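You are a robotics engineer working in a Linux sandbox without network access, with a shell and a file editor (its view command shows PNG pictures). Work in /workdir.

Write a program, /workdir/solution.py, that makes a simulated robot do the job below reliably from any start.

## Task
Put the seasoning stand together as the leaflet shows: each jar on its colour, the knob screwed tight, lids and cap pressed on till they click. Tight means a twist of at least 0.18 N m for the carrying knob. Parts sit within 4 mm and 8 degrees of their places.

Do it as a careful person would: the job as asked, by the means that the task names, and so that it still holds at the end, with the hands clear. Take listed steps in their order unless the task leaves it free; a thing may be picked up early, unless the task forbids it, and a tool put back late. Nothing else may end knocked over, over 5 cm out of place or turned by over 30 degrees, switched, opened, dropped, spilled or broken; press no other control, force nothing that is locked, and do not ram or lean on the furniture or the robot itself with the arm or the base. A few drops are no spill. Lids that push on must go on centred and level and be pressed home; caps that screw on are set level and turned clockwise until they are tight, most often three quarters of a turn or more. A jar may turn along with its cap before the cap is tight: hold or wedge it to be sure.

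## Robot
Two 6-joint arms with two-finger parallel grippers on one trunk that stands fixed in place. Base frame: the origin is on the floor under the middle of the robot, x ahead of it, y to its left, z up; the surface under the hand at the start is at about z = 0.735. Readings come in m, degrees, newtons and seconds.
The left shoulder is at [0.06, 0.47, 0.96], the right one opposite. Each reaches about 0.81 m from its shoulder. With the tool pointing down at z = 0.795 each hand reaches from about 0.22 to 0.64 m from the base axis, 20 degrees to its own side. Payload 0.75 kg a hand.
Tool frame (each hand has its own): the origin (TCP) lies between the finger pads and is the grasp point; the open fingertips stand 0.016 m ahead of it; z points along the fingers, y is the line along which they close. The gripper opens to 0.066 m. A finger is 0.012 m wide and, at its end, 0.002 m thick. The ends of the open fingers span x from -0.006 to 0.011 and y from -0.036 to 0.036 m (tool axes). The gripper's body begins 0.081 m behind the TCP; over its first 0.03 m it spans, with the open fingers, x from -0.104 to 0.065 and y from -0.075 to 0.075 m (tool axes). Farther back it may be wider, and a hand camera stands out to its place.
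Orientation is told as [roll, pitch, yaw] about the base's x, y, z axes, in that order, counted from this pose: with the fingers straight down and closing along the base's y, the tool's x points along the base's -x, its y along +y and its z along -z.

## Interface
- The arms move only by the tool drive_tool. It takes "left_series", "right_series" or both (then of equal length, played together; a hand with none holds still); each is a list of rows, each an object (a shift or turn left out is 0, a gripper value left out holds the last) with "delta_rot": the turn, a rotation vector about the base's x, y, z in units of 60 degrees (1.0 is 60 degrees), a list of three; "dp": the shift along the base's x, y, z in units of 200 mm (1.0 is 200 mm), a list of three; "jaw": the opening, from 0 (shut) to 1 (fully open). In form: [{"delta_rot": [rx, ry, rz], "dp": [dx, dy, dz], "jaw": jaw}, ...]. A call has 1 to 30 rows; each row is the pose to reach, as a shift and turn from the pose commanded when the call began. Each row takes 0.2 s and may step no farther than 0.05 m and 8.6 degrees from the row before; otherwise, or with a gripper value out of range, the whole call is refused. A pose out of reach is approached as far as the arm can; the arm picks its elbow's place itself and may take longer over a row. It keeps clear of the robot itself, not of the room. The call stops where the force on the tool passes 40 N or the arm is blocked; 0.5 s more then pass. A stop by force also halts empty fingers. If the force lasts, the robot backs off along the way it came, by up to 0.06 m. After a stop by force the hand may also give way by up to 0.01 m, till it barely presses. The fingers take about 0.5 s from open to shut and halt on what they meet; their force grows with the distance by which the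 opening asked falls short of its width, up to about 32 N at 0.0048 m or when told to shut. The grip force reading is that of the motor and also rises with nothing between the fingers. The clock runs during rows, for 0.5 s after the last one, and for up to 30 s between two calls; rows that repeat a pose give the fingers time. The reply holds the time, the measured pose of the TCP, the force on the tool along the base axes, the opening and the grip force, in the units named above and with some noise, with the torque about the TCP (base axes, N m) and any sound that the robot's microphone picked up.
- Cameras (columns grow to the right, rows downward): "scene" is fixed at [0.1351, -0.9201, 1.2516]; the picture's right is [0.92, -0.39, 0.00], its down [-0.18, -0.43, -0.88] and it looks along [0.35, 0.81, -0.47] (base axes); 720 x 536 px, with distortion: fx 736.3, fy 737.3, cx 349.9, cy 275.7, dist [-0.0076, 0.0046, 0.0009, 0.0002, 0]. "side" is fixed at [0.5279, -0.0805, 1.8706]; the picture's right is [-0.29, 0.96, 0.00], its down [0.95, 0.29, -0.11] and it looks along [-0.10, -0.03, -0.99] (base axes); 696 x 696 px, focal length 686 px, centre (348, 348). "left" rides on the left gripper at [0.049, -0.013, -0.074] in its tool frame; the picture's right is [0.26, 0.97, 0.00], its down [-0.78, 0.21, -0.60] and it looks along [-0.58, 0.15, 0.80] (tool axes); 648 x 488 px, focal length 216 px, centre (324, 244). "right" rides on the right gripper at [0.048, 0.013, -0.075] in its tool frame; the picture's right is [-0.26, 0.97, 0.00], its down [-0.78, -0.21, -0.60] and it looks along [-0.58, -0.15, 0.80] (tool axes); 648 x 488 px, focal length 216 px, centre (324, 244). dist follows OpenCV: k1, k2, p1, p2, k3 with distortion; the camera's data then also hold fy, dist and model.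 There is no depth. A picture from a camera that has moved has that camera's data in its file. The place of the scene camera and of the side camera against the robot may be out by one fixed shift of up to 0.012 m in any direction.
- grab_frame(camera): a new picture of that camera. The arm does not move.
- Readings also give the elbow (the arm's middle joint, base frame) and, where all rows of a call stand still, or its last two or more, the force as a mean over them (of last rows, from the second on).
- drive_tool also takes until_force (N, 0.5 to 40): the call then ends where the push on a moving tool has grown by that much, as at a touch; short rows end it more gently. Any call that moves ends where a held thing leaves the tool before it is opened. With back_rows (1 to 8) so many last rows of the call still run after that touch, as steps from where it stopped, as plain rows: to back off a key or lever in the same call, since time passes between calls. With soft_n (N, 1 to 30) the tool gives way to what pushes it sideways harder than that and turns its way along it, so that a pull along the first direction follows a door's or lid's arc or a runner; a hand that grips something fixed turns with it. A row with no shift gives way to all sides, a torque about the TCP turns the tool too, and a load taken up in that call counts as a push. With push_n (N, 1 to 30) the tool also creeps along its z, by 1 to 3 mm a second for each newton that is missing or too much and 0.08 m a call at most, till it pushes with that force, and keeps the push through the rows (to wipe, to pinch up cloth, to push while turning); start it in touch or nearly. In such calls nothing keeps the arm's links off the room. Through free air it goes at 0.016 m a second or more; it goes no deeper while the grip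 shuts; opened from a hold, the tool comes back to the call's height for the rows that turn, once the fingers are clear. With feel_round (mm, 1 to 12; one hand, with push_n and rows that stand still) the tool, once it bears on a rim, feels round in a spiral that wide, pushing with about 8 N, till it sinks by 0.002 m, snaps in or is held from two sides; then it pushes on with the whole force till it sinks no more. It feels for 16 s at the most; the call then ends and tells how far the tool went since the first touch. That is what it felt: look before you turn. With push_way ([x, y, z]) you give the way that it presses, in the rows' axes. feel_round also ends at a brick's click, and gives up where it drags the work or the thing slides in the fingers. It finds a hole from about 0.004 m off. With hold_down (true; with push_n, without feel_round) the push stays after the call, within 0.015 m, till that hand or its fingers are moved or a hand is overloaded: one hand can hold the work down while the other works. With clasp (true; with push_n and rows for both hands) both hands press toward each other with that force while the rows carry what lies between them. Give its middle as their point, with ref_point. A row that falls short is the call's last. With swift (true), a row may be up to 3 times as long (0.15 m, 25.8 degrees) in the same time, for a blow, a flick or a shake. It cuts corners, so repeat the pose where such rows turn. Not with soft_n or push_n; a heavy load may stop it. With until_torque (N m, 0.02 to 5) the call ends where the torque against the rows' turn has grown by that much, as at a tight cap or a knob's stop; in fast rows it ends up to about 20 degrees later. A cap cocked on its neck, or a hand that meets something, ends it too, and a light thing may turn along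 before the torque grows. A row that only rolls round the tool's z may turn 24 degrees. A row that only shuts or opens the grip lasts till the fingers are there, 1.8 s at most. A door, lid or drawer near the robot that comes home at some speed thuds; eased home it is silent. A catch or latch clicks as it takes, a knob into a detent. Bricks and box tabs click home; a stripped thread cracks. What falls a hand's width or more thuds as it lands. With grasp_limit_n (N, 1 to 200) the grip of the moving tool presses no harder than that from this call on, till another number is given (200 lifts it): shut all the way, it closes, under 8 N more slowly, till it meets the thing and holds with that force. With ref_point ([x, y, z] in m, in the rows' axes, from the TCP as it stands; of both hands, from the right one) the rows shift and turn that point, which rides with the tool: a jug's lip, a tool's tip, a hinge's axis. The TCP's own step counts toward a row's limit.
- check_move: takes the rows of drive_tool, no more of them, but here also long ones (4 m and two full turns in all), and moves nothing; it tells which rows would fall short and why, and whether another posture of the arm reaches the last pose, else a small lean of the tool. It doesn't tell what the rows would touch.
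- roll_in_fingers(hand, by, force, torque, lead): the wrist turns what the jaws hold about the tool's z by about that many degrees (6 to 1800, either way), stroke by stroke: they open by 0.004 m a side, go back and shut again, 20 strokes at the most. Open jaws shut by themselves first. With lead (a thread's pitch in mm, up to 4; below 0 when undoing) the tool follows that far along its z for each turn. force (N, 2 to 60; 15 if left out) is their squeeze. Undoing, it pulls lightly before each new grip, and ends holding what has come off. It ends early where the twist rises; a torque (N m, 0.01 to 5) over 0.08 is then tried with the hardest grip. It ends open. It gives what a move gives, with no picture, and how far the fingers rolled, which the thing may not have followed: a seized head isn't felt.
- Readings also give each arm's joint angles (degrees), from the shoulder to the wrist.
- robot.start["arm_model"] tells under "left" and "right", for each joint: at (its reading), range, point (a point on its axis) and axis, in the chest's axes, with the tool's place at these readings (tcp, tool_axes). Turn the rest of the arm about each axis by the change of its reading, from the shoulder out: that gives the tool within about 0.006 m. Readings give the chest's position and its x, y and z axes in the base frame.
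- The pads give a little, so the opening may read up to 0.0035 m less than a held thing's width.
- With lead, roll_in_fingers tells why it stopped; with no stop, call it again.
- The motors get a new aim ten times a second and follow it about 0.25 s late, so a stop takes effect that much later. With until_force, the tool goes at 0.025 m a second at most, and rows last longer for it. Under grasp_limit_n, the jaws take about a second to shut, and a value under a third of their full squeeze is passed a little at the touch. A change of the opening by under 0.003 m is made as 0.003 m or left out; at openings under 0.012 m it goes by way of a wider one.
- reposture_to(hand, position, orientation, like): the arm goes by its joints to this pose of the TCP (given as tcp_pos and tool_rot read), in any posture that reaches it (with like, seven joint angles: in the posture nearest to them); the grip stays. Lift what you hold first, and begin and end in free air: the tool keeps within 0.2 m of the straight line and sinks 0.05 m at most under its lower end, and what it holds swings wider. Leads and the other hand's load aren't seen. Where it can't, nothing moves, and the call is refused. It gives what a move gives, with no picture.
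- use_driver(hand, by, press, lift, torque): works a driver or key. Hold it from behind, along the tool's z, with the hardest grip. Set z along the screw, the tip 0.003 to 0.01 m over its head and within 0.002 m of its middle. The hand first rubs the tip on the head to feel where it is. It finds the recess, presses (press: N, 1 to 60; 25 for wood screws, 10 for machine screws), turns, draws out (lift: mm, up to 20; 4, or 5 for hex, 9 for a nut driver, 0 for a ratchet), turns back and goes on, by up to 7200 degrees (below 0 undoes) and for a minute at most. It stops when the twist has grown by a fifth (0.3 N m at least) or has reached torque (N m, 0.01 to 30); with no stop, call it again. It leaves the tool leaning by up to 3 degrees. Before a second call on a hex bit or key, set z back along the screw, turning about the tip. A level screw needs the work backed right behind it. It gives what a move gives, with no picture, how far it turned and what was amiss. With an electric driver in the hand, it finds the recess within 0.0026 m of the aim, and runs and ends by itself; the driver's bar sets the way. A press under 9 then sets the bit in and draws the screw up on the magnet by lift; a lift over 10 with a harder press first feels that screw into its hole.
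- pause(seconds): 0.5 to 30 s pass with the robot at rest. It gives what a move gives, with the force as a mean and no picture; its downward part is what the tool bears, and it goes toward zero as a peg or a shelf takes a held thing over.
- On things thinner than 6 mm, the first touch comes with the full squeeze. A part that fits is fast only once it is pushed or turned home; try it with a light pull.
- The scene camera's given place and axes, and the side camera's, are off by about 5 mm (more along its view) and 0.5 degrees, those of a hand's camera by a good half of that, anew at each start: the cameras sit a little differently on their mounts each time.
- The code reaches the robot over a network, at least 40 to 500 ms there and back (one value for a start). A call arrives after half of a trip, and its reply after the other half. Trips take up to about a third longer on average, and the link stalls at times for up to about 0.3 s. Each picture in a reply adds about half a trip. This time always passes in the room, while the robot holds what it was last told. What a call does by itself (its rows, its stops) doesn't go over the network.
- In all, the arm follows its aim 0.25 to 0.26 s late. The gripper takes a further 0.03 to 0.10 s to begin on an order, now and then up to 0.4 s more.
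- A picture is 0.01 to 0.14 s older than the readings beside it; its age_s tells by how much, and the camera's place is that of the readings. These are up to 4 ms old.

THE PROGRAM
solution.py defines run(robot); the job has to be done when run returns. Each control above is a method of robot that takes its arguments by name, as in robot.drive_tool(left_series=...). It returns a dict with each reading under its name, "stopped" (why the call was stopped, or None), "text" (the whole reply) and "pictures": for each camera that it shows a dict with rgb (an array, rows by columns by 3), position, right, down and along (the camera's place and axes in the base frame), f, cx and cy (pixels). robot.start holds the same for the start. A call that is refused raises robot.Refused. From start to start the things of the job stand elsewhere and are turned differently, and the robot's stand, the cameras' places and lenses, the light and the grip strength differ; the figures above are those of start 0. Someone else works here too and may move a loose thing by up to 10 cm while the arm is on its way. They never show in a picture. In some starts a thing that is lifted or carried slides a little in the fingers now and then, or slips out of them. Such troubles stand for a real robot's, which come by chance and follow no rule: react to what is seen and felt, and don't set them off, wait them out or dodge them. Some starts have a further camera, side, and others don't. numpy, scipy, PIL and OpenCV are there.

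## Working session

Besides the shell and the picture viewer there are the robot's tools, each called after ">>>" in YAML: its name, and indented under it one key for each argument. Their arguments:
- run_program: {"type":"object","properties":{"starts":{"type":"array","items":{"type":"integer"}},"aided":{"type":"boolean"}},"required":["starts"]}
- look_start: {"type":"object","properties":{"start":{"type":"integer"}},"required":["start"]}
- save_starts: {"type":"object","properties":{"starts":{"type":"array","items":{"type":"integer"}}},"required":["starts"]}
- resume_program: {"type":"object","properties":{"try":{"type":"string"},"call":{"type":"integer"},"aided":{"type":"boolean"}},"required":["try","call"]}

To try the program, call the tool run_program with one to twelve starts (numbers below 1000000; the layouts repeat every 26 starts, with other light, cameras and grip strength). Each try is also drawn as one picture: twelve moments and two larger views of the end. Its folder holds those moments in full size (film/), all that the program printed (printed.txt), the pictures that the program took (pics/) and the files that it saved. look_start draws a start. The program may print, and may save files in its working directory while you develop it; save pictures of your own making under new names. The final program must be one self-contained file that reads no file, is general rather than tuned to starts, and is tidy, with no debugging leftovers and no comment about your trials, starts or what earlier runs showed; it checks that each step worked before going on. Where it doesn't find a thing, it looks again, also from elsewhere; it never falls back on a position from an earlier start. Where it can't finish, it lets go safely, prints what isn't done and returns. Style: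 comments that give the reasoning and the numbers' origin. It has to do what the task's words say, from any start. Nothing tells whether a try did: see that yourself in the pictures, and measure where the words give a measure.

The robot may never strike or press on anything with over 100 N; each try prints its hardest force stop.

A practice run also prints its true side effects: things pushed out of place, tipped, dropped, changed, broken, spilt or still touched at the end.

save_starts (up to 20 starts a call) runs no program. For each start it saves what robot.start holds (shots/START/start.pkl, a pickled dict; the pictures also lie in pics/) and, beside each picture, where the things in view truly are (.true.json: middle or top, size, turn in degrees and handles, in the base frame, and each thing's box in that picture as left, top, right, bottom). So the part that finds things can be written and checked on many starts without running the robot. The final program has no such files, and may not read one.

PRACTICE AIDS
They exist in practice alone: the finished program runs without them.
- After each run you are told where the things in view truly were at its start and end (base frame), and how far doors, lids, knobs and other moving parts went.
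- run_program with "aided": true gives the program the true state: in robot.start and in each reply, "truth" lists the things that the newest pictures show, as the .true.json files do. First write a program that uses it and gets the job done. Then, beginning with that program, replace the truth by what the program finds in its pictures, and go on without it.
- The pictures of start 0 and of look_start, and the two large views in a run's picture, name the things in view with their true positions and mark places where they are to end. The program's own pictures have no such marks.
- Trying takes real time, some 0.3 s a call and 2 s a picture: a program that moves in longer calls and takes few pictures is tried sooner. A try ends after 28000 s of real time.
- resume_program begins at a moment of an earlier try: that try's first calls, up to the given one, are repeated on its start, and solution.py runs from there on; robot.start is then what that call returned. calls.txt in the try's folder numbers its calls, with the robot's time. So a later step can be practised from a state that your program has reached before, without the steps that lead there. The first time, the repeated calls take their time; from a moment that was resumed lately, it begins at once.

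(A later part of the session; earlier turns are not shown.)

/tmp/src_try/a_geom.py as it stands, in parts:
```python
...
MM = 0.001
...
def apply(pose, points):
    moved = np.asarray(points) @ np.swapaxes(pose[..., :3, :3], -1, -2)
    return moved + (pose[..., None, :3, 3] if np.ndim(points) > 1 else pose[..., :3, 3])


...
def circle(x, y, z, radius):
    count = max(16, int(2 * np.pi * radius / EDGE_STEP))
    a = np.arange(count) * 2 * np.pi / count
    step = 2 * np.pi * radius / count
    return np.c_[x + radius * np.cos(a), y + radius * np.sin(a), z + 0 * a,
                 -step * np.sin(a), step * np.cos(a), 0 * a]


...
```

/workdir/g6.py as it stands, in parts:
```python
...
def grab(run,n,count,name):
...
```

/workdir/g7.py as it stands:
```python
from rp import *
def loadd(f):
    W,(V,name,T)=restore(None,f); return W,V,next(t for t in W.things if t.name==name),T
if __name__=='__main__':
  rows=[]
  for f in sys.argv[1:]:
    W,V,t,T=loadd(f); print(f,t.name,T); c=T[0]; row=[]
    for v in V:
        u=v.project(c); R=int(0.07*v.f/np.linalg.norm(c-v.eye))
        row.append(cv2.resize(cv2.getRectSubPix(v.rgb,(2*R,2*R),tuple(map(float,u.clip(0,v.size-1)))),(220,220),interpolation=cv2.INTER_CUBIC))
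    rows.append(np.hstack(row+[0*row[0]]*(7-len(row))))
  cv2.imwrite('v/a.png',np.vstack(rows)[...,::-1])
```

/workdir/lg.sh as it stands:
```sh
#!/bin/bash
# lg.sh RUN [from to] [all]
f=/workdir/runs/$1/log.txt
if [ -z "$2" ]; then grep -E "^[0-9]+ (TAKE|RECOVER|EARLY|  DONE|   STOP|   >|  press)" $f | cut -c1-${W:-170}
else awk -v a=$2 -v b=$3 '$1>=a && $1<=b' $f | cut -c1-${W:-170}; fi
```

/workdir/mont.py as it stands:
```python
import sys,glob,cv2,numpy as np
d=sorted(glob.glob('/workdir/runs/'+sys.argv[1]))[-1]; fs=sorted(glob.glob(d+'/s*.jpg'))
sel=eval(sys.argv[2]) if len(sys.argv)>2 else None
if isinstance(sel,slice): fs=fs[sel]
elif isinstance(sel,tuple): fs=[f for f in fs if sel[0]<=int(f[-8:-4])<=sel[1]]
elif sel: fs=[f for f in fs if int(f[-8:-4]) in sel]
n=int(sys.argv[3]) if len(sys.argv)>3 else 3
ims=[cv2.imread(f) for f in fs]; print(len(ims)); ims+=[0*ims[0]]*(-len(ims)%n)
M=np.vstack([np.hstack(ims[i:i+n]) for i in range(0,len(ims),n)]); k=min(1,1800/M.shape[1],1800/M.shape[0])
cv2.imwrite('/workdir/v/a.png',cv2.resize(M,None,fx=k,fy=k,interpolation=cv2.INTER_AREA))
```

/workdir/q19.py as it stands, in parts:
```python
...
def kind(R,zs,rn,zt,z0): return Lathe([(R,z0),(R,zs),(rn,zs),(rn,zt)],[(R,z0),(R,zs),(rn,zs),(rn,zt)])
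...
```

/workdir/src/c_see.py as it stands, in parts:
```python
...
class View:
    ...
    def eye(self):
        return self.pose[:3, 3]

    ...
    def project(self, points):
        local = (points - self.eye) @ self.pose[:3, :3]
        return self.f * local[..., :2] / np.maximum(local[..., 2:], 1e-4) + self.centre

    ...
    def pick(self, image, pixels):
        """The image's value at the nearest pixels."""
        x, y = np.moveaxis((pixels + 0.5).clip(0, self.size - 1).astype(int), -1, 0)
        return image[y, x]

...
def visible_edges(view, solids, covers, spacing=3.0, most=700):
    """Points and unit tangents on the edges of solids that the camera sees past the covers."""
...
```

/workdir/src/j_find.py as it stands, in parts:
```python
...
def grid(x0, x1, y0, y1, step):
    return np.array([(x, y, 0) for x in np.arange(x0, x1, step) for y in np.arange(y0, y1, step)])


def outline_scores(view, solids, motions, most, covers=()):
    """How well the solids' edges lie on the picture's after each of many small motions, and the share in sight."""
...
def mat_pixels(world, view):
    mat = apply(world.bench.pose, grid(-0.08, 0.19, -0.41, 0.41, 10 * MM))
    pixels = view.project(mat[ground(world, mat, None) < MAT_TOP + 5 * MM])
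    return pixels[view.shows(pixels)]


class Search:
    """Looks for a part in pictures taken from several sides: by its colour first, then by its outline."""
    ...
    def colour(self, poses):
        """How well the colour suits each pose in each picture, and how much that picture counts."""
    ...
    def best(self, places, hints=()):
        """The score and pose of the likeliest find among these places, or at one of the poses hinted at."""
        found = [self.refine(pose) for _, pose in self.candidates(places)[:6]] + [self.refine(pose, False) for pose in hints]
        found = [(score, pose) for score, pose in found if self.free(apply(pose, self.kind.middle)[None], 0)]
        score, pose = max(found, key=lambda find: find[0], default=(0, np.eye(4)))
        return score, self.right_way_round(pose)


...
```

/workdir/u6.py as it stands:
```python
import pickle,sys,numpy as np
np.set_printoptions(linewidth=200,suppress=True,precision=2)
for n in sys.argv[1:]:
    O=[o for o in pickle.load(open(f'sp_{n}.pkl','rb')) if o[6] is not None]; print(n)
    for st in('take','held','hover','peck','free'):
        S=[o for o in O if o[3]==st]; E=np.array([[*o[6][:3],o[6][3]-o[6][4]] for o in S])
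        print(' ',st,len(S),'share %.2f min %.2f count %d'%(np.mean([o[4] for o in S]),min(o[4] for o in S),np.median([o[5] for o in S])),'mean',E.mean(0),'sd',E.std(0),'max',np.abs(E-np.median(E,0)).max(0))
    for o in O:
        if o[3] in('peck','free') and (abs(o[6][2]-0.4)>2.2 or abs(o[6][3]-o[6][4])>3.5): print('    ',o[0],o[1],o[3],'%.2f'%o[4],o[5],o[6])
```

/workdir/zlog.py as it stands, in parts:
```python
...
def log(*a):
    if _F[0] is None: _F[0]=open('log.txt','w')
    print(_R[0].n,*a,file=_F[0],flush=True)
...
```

View /workdir/v/a.png

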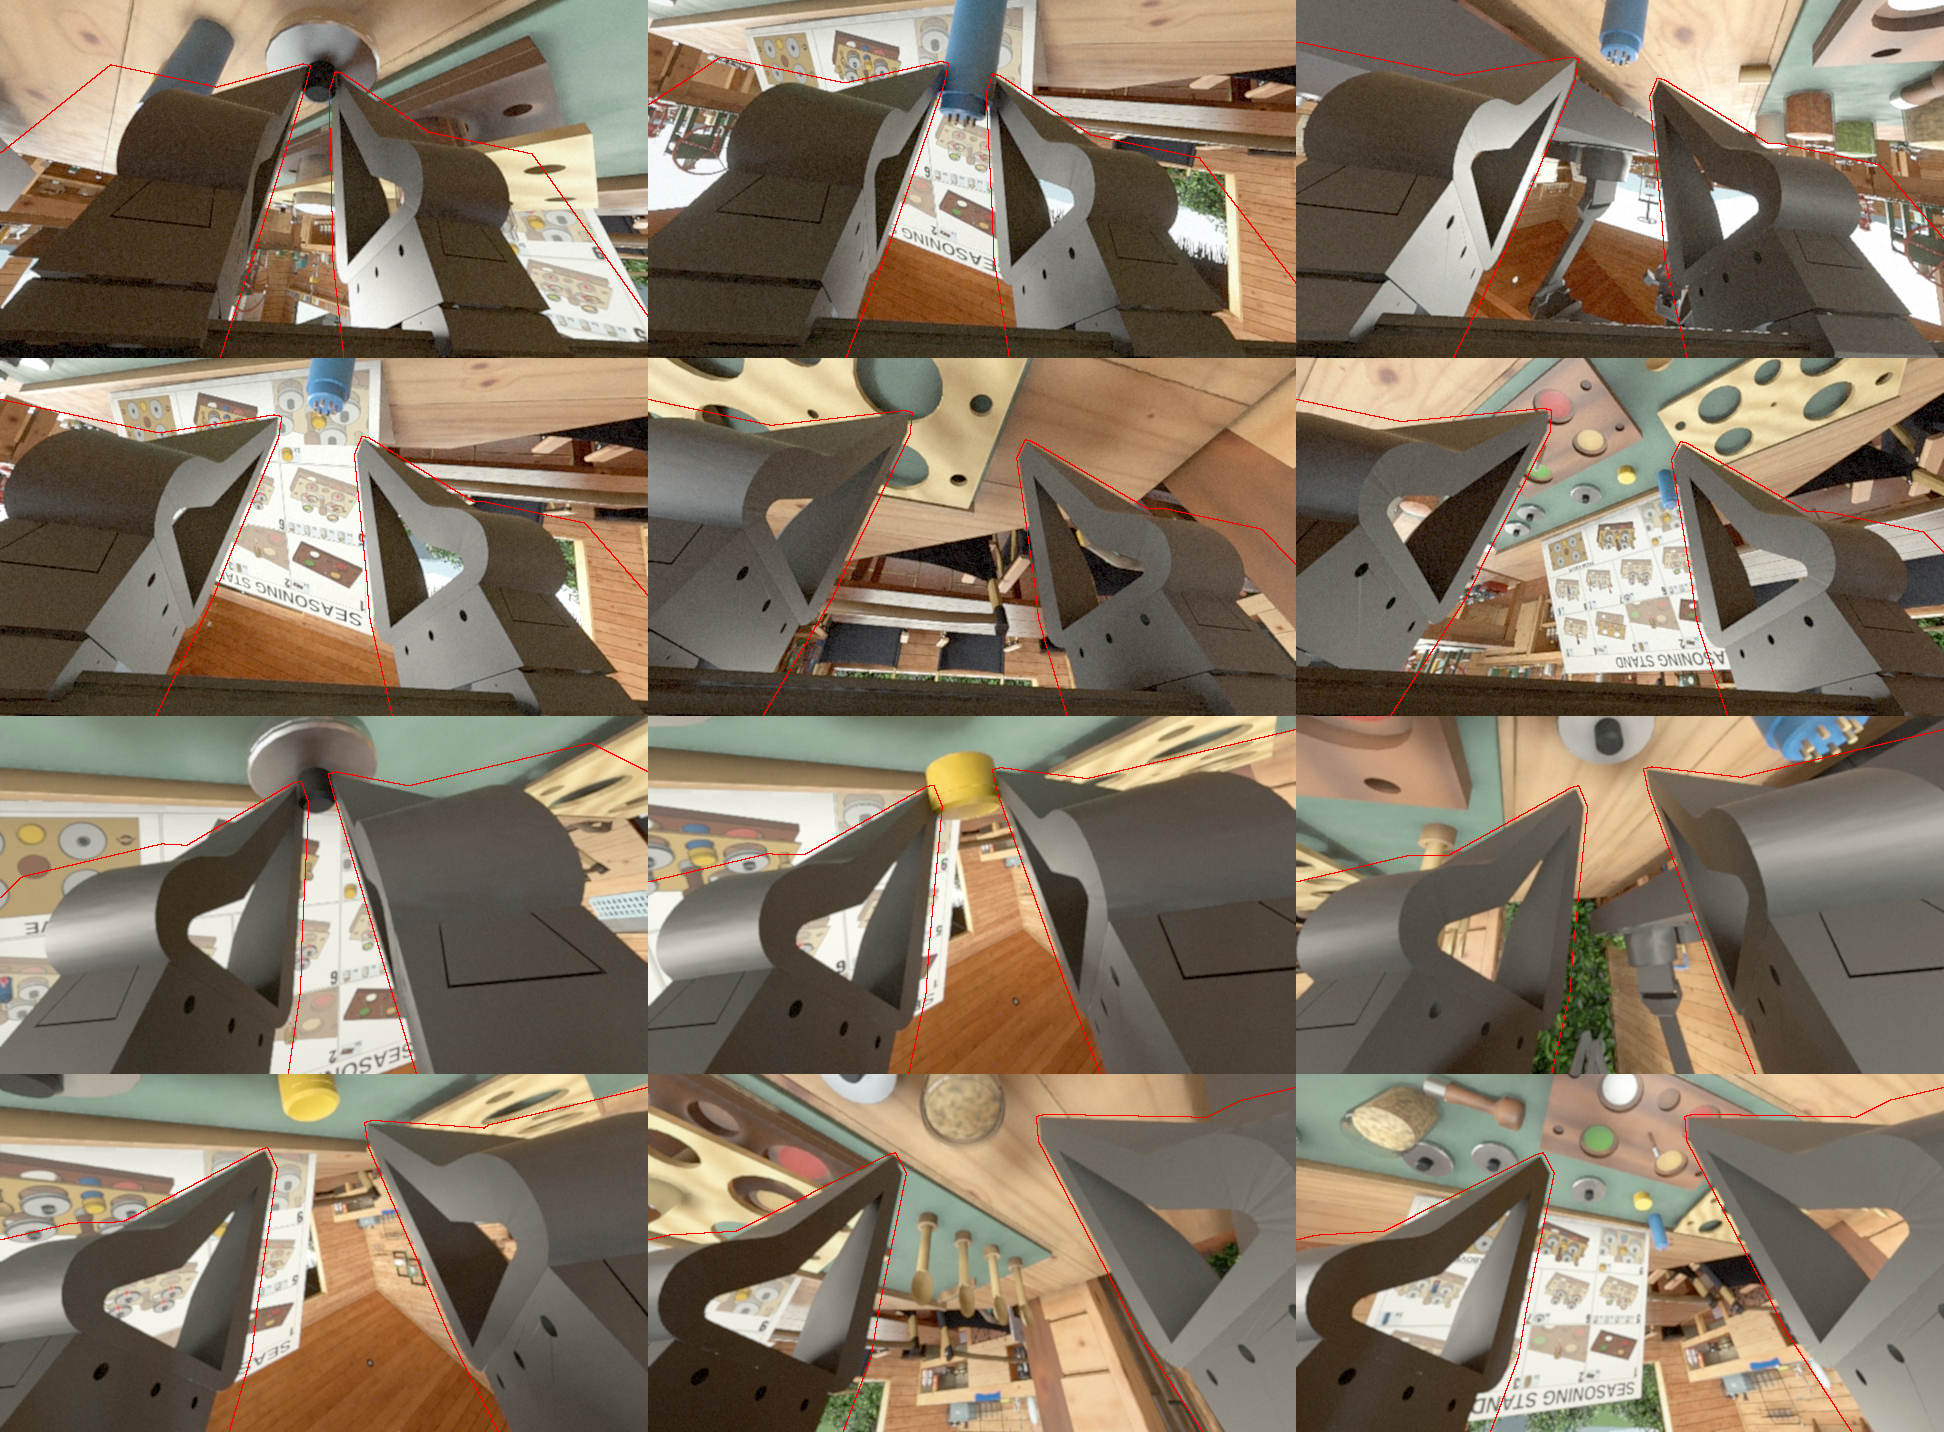

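```bash
cd /workdir && export OMP_NUM_THREADS=1 OPENBLAS_NUM_THREADS=1; python - <<'E'
from g6 import *
dev.Rec=Replay
grab('026_start214',880,4,'pot'); grab('026_start214',888,3,'pot')
E
./lg.sh 026_start214 871 889;  python g7.py runs/026_start214/drop880.state runs/026_start214/drop888.state; cp v/a.png v/b.png; python mont.py 026_start214 "(872,888)" 3; python u6.py new2
```

```text
871         look base 85/219 plate 97/227 bench 93/282 pot 36/133
871 RECOVER the pot isn't seen where it was ['pot']
873         look base 80/348 plate 84/262 bench 93/417
875         look base 72/433 plate 75/346 bench 96/419
878         look base 79/543 plate 80/261 bench 96/558
880         look base 78/448 plate 81/171 bench 96/505
880   best pot 0.20
883         look base 85/292 plate 96/269 bench 91/358
885         look base 83/338 plate 96/294 bench 96/329
888         look base 81/336 plate 94/157 bench 93/411
888   best pot 0.27
888 LOCATE pot False
runs/026_start214/drop880.state pot (array([ 0.3, -0. ,  0.8]), 0, -6.0)
runs/026_start214/drop888.state pot (array([ 0.3, -0. ,  0.8]), 0, -6.0)
7Traceback (most recent call last):
  File "/workdir/u6.py", line 4, in <module>
    O=[o for o in pickle.load(open(f'sp_{n}.pkl','rb')) if o[6] is not None]; print(n)
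                              ~~~~^^^^^^^^^^^^^^^^^^^^
FileNotFoundError: [Errno 2] No such file or directory: 'sp_new2.pkl'
```

View /workdir/v/a.png

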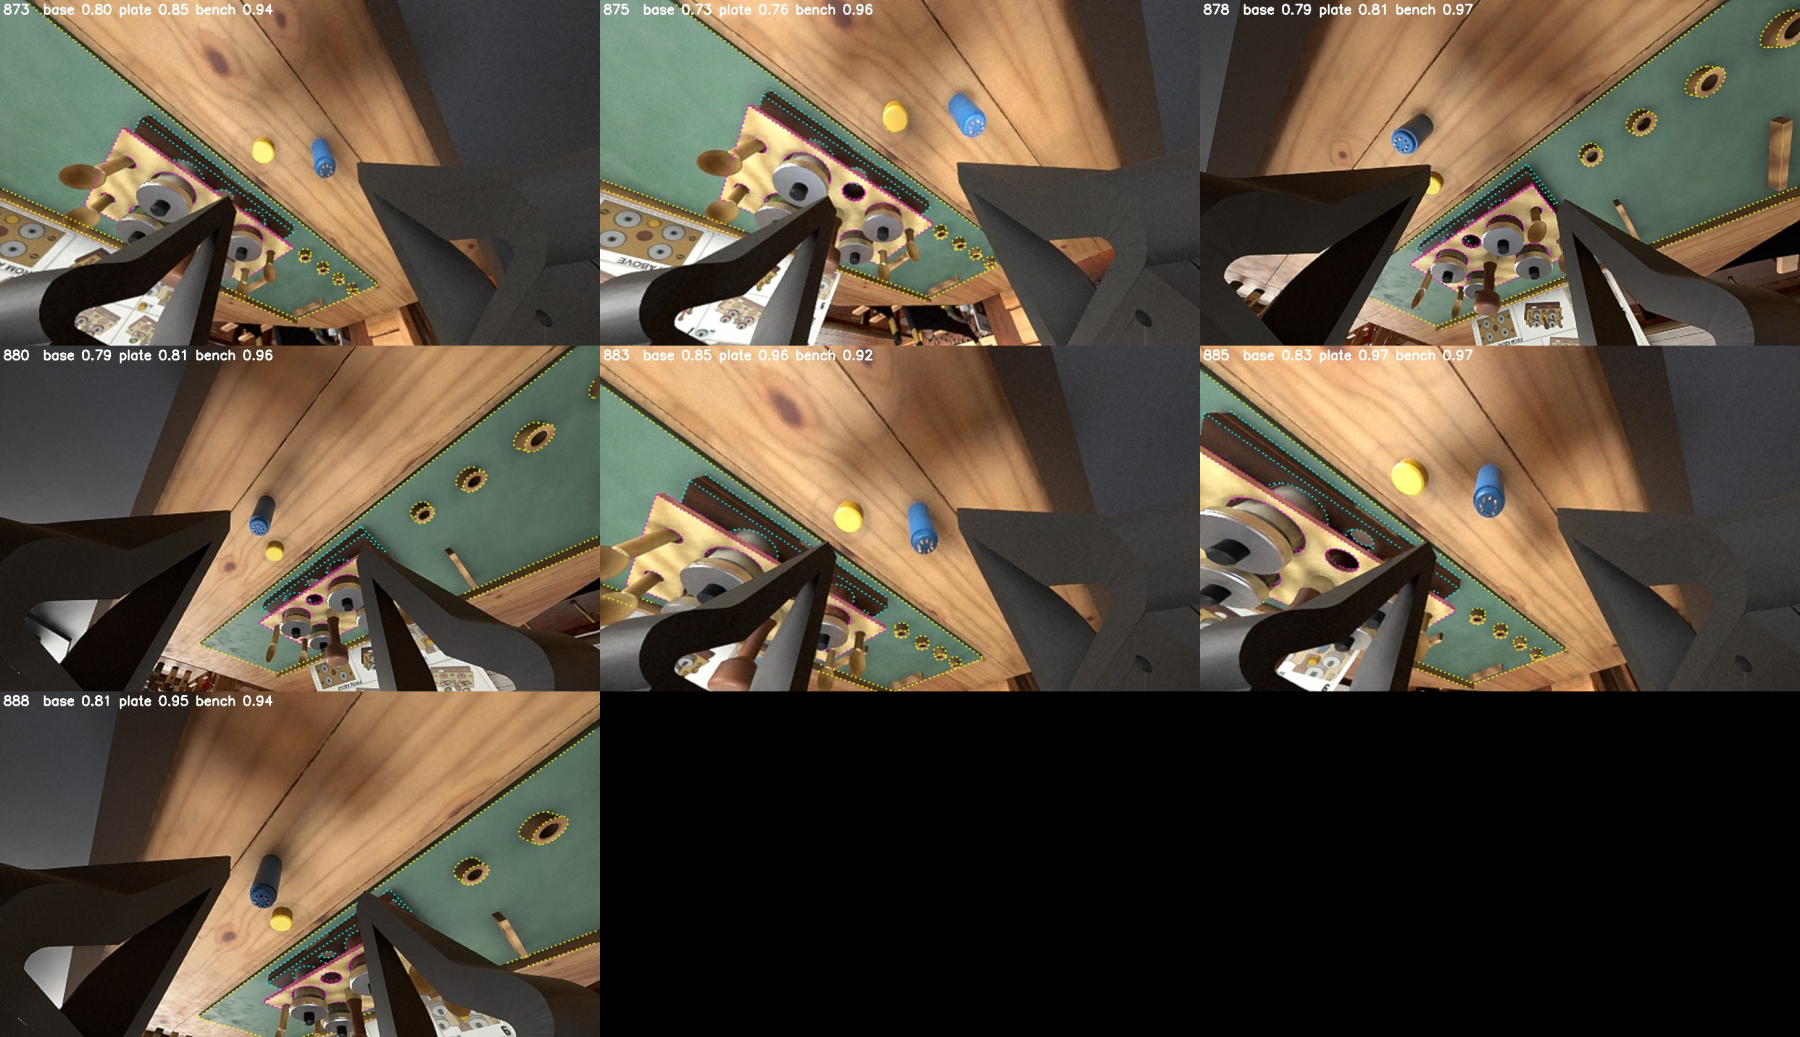

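```bash
cd /workdir && export OMP_NUM_THREADS=1 OPENBLAS_NUM_THREADS=1; cat > u10.py <<'E'
from g7 import *
np.set_printoptions(precision=2)
rows=[]
for f in sys.argv[1:]:
    W,V,t,T=loadd(f); S=Search(W,V,t); sc,P=S.best(grid(-0.03,0.03,-0.03,0.03,4*MM)+T[0]); print(f,sc,(apply(P,t.kind.middle)-T[0])/MM,P[:3,2])
    c,w=S.colour(P[None]); print(' colour',c.ravel(),'w',w.ravel(),'outline',np.array([outline_scores(v,[(s,P) for s in t.kind.seen],np.eye(4)[None],30)[0,0] for v in V]))
    row=[]
    for v in V:
        logs=np.log(v.smooth+4); logs=np.dstack([logs[...,0]-logs[...,1],logs[...,2]-logs[...,1],logs[...,1]]); mat=v.pick(logs,mat_pixels(W,v)); m=np.median(mat[mat[:,0]<=np.median(mat[:,0])],0)
        print('   tint',np.median(v.pick(logs,v.project(apply(P,S.ring))),0)-m,'mat',m)
        u=v.project(T[0]); x0,y0=(u-50).astype(int); k=4
        im=cv2.resize(cv2.getRectSubPix(v.rgb[...,::-1].copy(),(100,100),(x0+49.5,y0+49.5)),None,fx=k,fy=k,interpolation=cv2.INTER_CUBIC)
        p,_=visible_edges(v,[(s,P) for s in t.kind.seen],[],spacing=3)
        for w in (v.project(p)-[x0,y0]+0.5)*k-0.5: cv2.circle(im,(int(w[0]*16),int(w[1]*16)),20,(0,0,255),-1,cv2.LINE_AA,4)
        row.append(im)
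    rows.append(np.hstack((row+[0*row[0]]*4)[:4]))
cv2.imwrite('v/a.png',np.vstack(rows))
E
python u10.py runs/026_start214/drop880.state runs/026_start214/drop888.state; ls runs/023*/drop*
```

```text
runs/026_start214/drop880.state 0 [-281.34    5.39 -734.86] [0. 0. 1.]
 colour [0. 0. 0. 0.] w [0.06 0.   0.   0.06] outline [0.09 0.   0.   0.08]
   tint [ 0.63 -0.29 -0.76] mat [-0.24 -0.16  4.82]
   tint [ 0.58 -0.19 -0.14] mat [-0.24 -0.15  4.93]
   tint [ 0.51 -0.22  0.1 ] mat [-0.22 -0.15  4.76]
   tint [ 0.58 -0.23 -0.72] mat [-0.21 -0.15  4.76]
runs/026_start214/drop888.state 0.12942099705565407 [  7.96  10.82 -22.4 ] [0.41 0.91 0.  ]
 colour [0.66 0.31 0.  ] w [1. 1. 1.] outline [0.33 0.17 0.05]
   tint [-0.41  0.52  0.07] mat [-0.24 -0.16  4.83]
   tint [-0.31  0.48 -0.31] mat [-0.24 -0.16  4.85]
   tint [ 0.44 -0.13 -0.35] mat [-0.2  -0.14  4.83]
runs/023_start175/drop699.state
runs/023_start178/drop809.state
runs/023_start183/drop710.state
runs/023_start188/drop1014.state
runs/023_start191/drop662.state
runs/023_start193/drop735.state
runs/023_start195/drop1477.state
runs/023_start198/drop835.state
```

View /workdir/v/a.png

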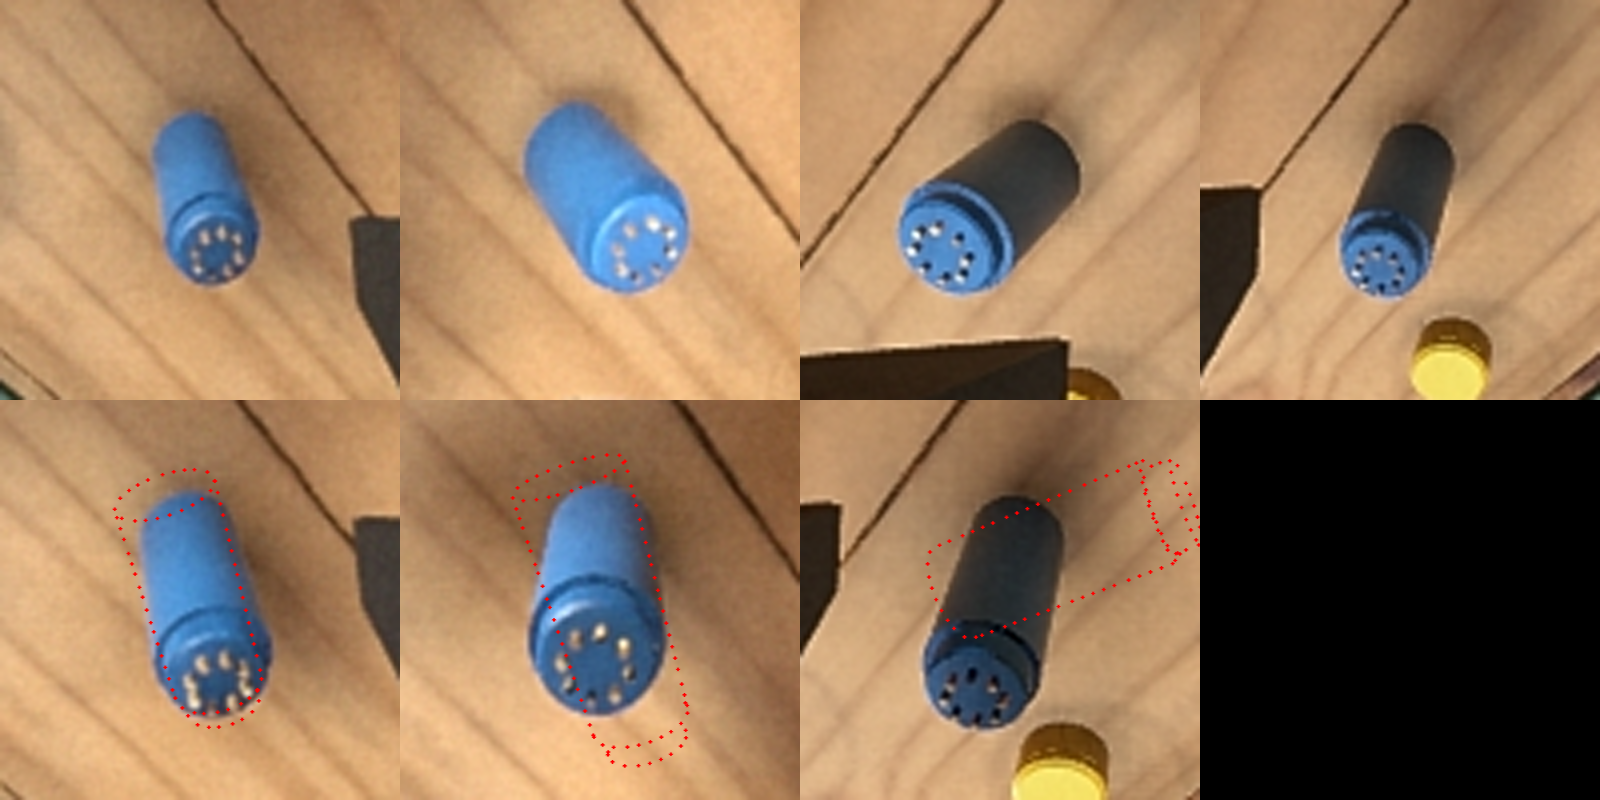

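```bash
cd /workdir && grep -l "Search(" *.py | grep -v "final\|solution" | xargs ls -lt | head; ls runs/*/wv.pkl | wc -l; du -sh runs; df -h . | tail -1; python u6.py new2; grep -h "  best" runs/02[1256]*/log.txt | awk '{n=$3; s=$NF; a[n]=a[n]" "s} END{for(k in a) print k,a[k]}' | python -c "
import sys,numpy as np
for l in sys.stdin:
    k,*v=l.split(); v=np.sort(np.array(v,float)); print(k,len(v),v[:12],np.median(v))"
```

```text
-rw-r--r-- 1 agent agent 1211 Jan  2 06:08 u10.py
-rw-r--r-- 1 agent agent  328 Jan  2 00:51 g5.py
-rw-r--r-- 1 agent agent 1762 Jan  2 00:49 g3.py
-rw-r--r-- 1 agent agent 1906 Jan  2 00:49 g2.py
-rw-r--r-- 1 agent agent  851 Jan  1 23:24 f7.py
-rw-r--r-- 1 agent agent 1267 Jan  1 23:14 f6.py
-rw-r--r-- 1 agent agent  659 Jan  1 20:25 q11.py
-rw-r--r-- 1 agent agent 1873 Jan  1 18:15 t7.py
-rw-r--r-- 1 agent agent 1142 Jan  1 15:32 t6.py
-rw-r--r-- 1 agent agent 1257 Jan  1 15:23 t5.py
26
17G	runs
/dev/vda        252G   19G   63G  23% /
spacer 44 [0.41 0.46 0.46 0.48 0.5  0.51 0.51 0.52 0.52 0.52 0.53 0.53] 0.555
peanut 59 [0.39 0.39 0.4  0.41 0.42 0.42 0.42 0.43 0.43 0.44 0.45 0.46] 0.5
cap 51 [0.3  0.37 0.39 0.41 0.46 0.47 0.47 0.47 0.48 0.48 0.48 0.49] 0.53
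lid 173 [0.23 0.3  0.33 0.37 0.37 0.45 0.45 0.45 0.46 0.47 0.48 0.48] 0.58
pot 71 [0.03 0.03 0.1  0.15 0.15 0.2  0.2  0.25 0.25 0.27 0.27 0.27] 0.4
sugar 49 [0.35 0.38 0.4  0.42 0.44 0.45 0.48 0.49 0.5  0.5  0.51 0.52] 0.56
pickle 47 [0.37 0.41 0.42 0.43 0.43 0.43 0.44 0.44 0.44 0.44 0.45 0.45] 0.47
spoon 8 [0.19 0.21 0.24 0.26 0.26 0.27 0.27 0.36] 0.26
knob 45 [0.22 0.36 0.38 0.38 0.39 0.4  0.4  0.4  0.4  0.41 0.41 0.41] 0.44
chilli 55 [0.27 0.32 0.32 0.32 0.32 0.33 0.33 0.33 0.34 0.35 0.35 0.36] 0.4Traceback (most recent call last):
  File "/workdir/u6.py", line 4, in <module>
    O=[o for o in pickle.load(open(f'sp_{n}.pkl','rb')) if o[6] is not None]; print(n)
                              ~~~~^^^^^^^^^^^^^^^^^^^^
FileNotFoundError: [Errno 2] No such file or directory: 'sp_new2.pkl'
```

```bash
cd /workdir; ls -t | head -30; wc -l src/*.py; cat o1.txt | tail -5; ls sp_*.pkl; ps aux | grep python | head
```

```text
u10.py
o1.txt
u9.py
u8.py
u7.py
sp_old.pkl
sp_new.pkl
u6.py
u5.py
u4.py
spv.pkl
u3.py
u2.py
u1.py
runs
__pycache__
solution.py
o2.txt
src_bak7
s4.py
s3.py
s2.py
s1.py
zlog.py
final_024.py
pl.py
src_bak6
g7.py
g6.py
zdrop.py
   246 src/a_geom.py
   131 src/b_parts.py
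   196 src/c_see.py
   243 src/d_arm.py
   227 src/e_world.py
   134 src/f_plan.py
   236 src/g_grip.py
   245 src/h_hand.py
    92 src/i_screw.py
   291 src/j_find.py
   227 src/k_job.py
  2268 total
sp_new.pkl
sp_old.pkl
agent     2696  0.0  0.1   5392  4216 ?        S    Jan01   0:03 sh -c while true; do echo $(date +%T) $(free -m | sed -n 2p) $(ps ax -o rss,comm | grep -c python); sleep 20; done
agent    22477  0.0  0.0   4320  2628 ?        S    06:11   0:00 grep python
```

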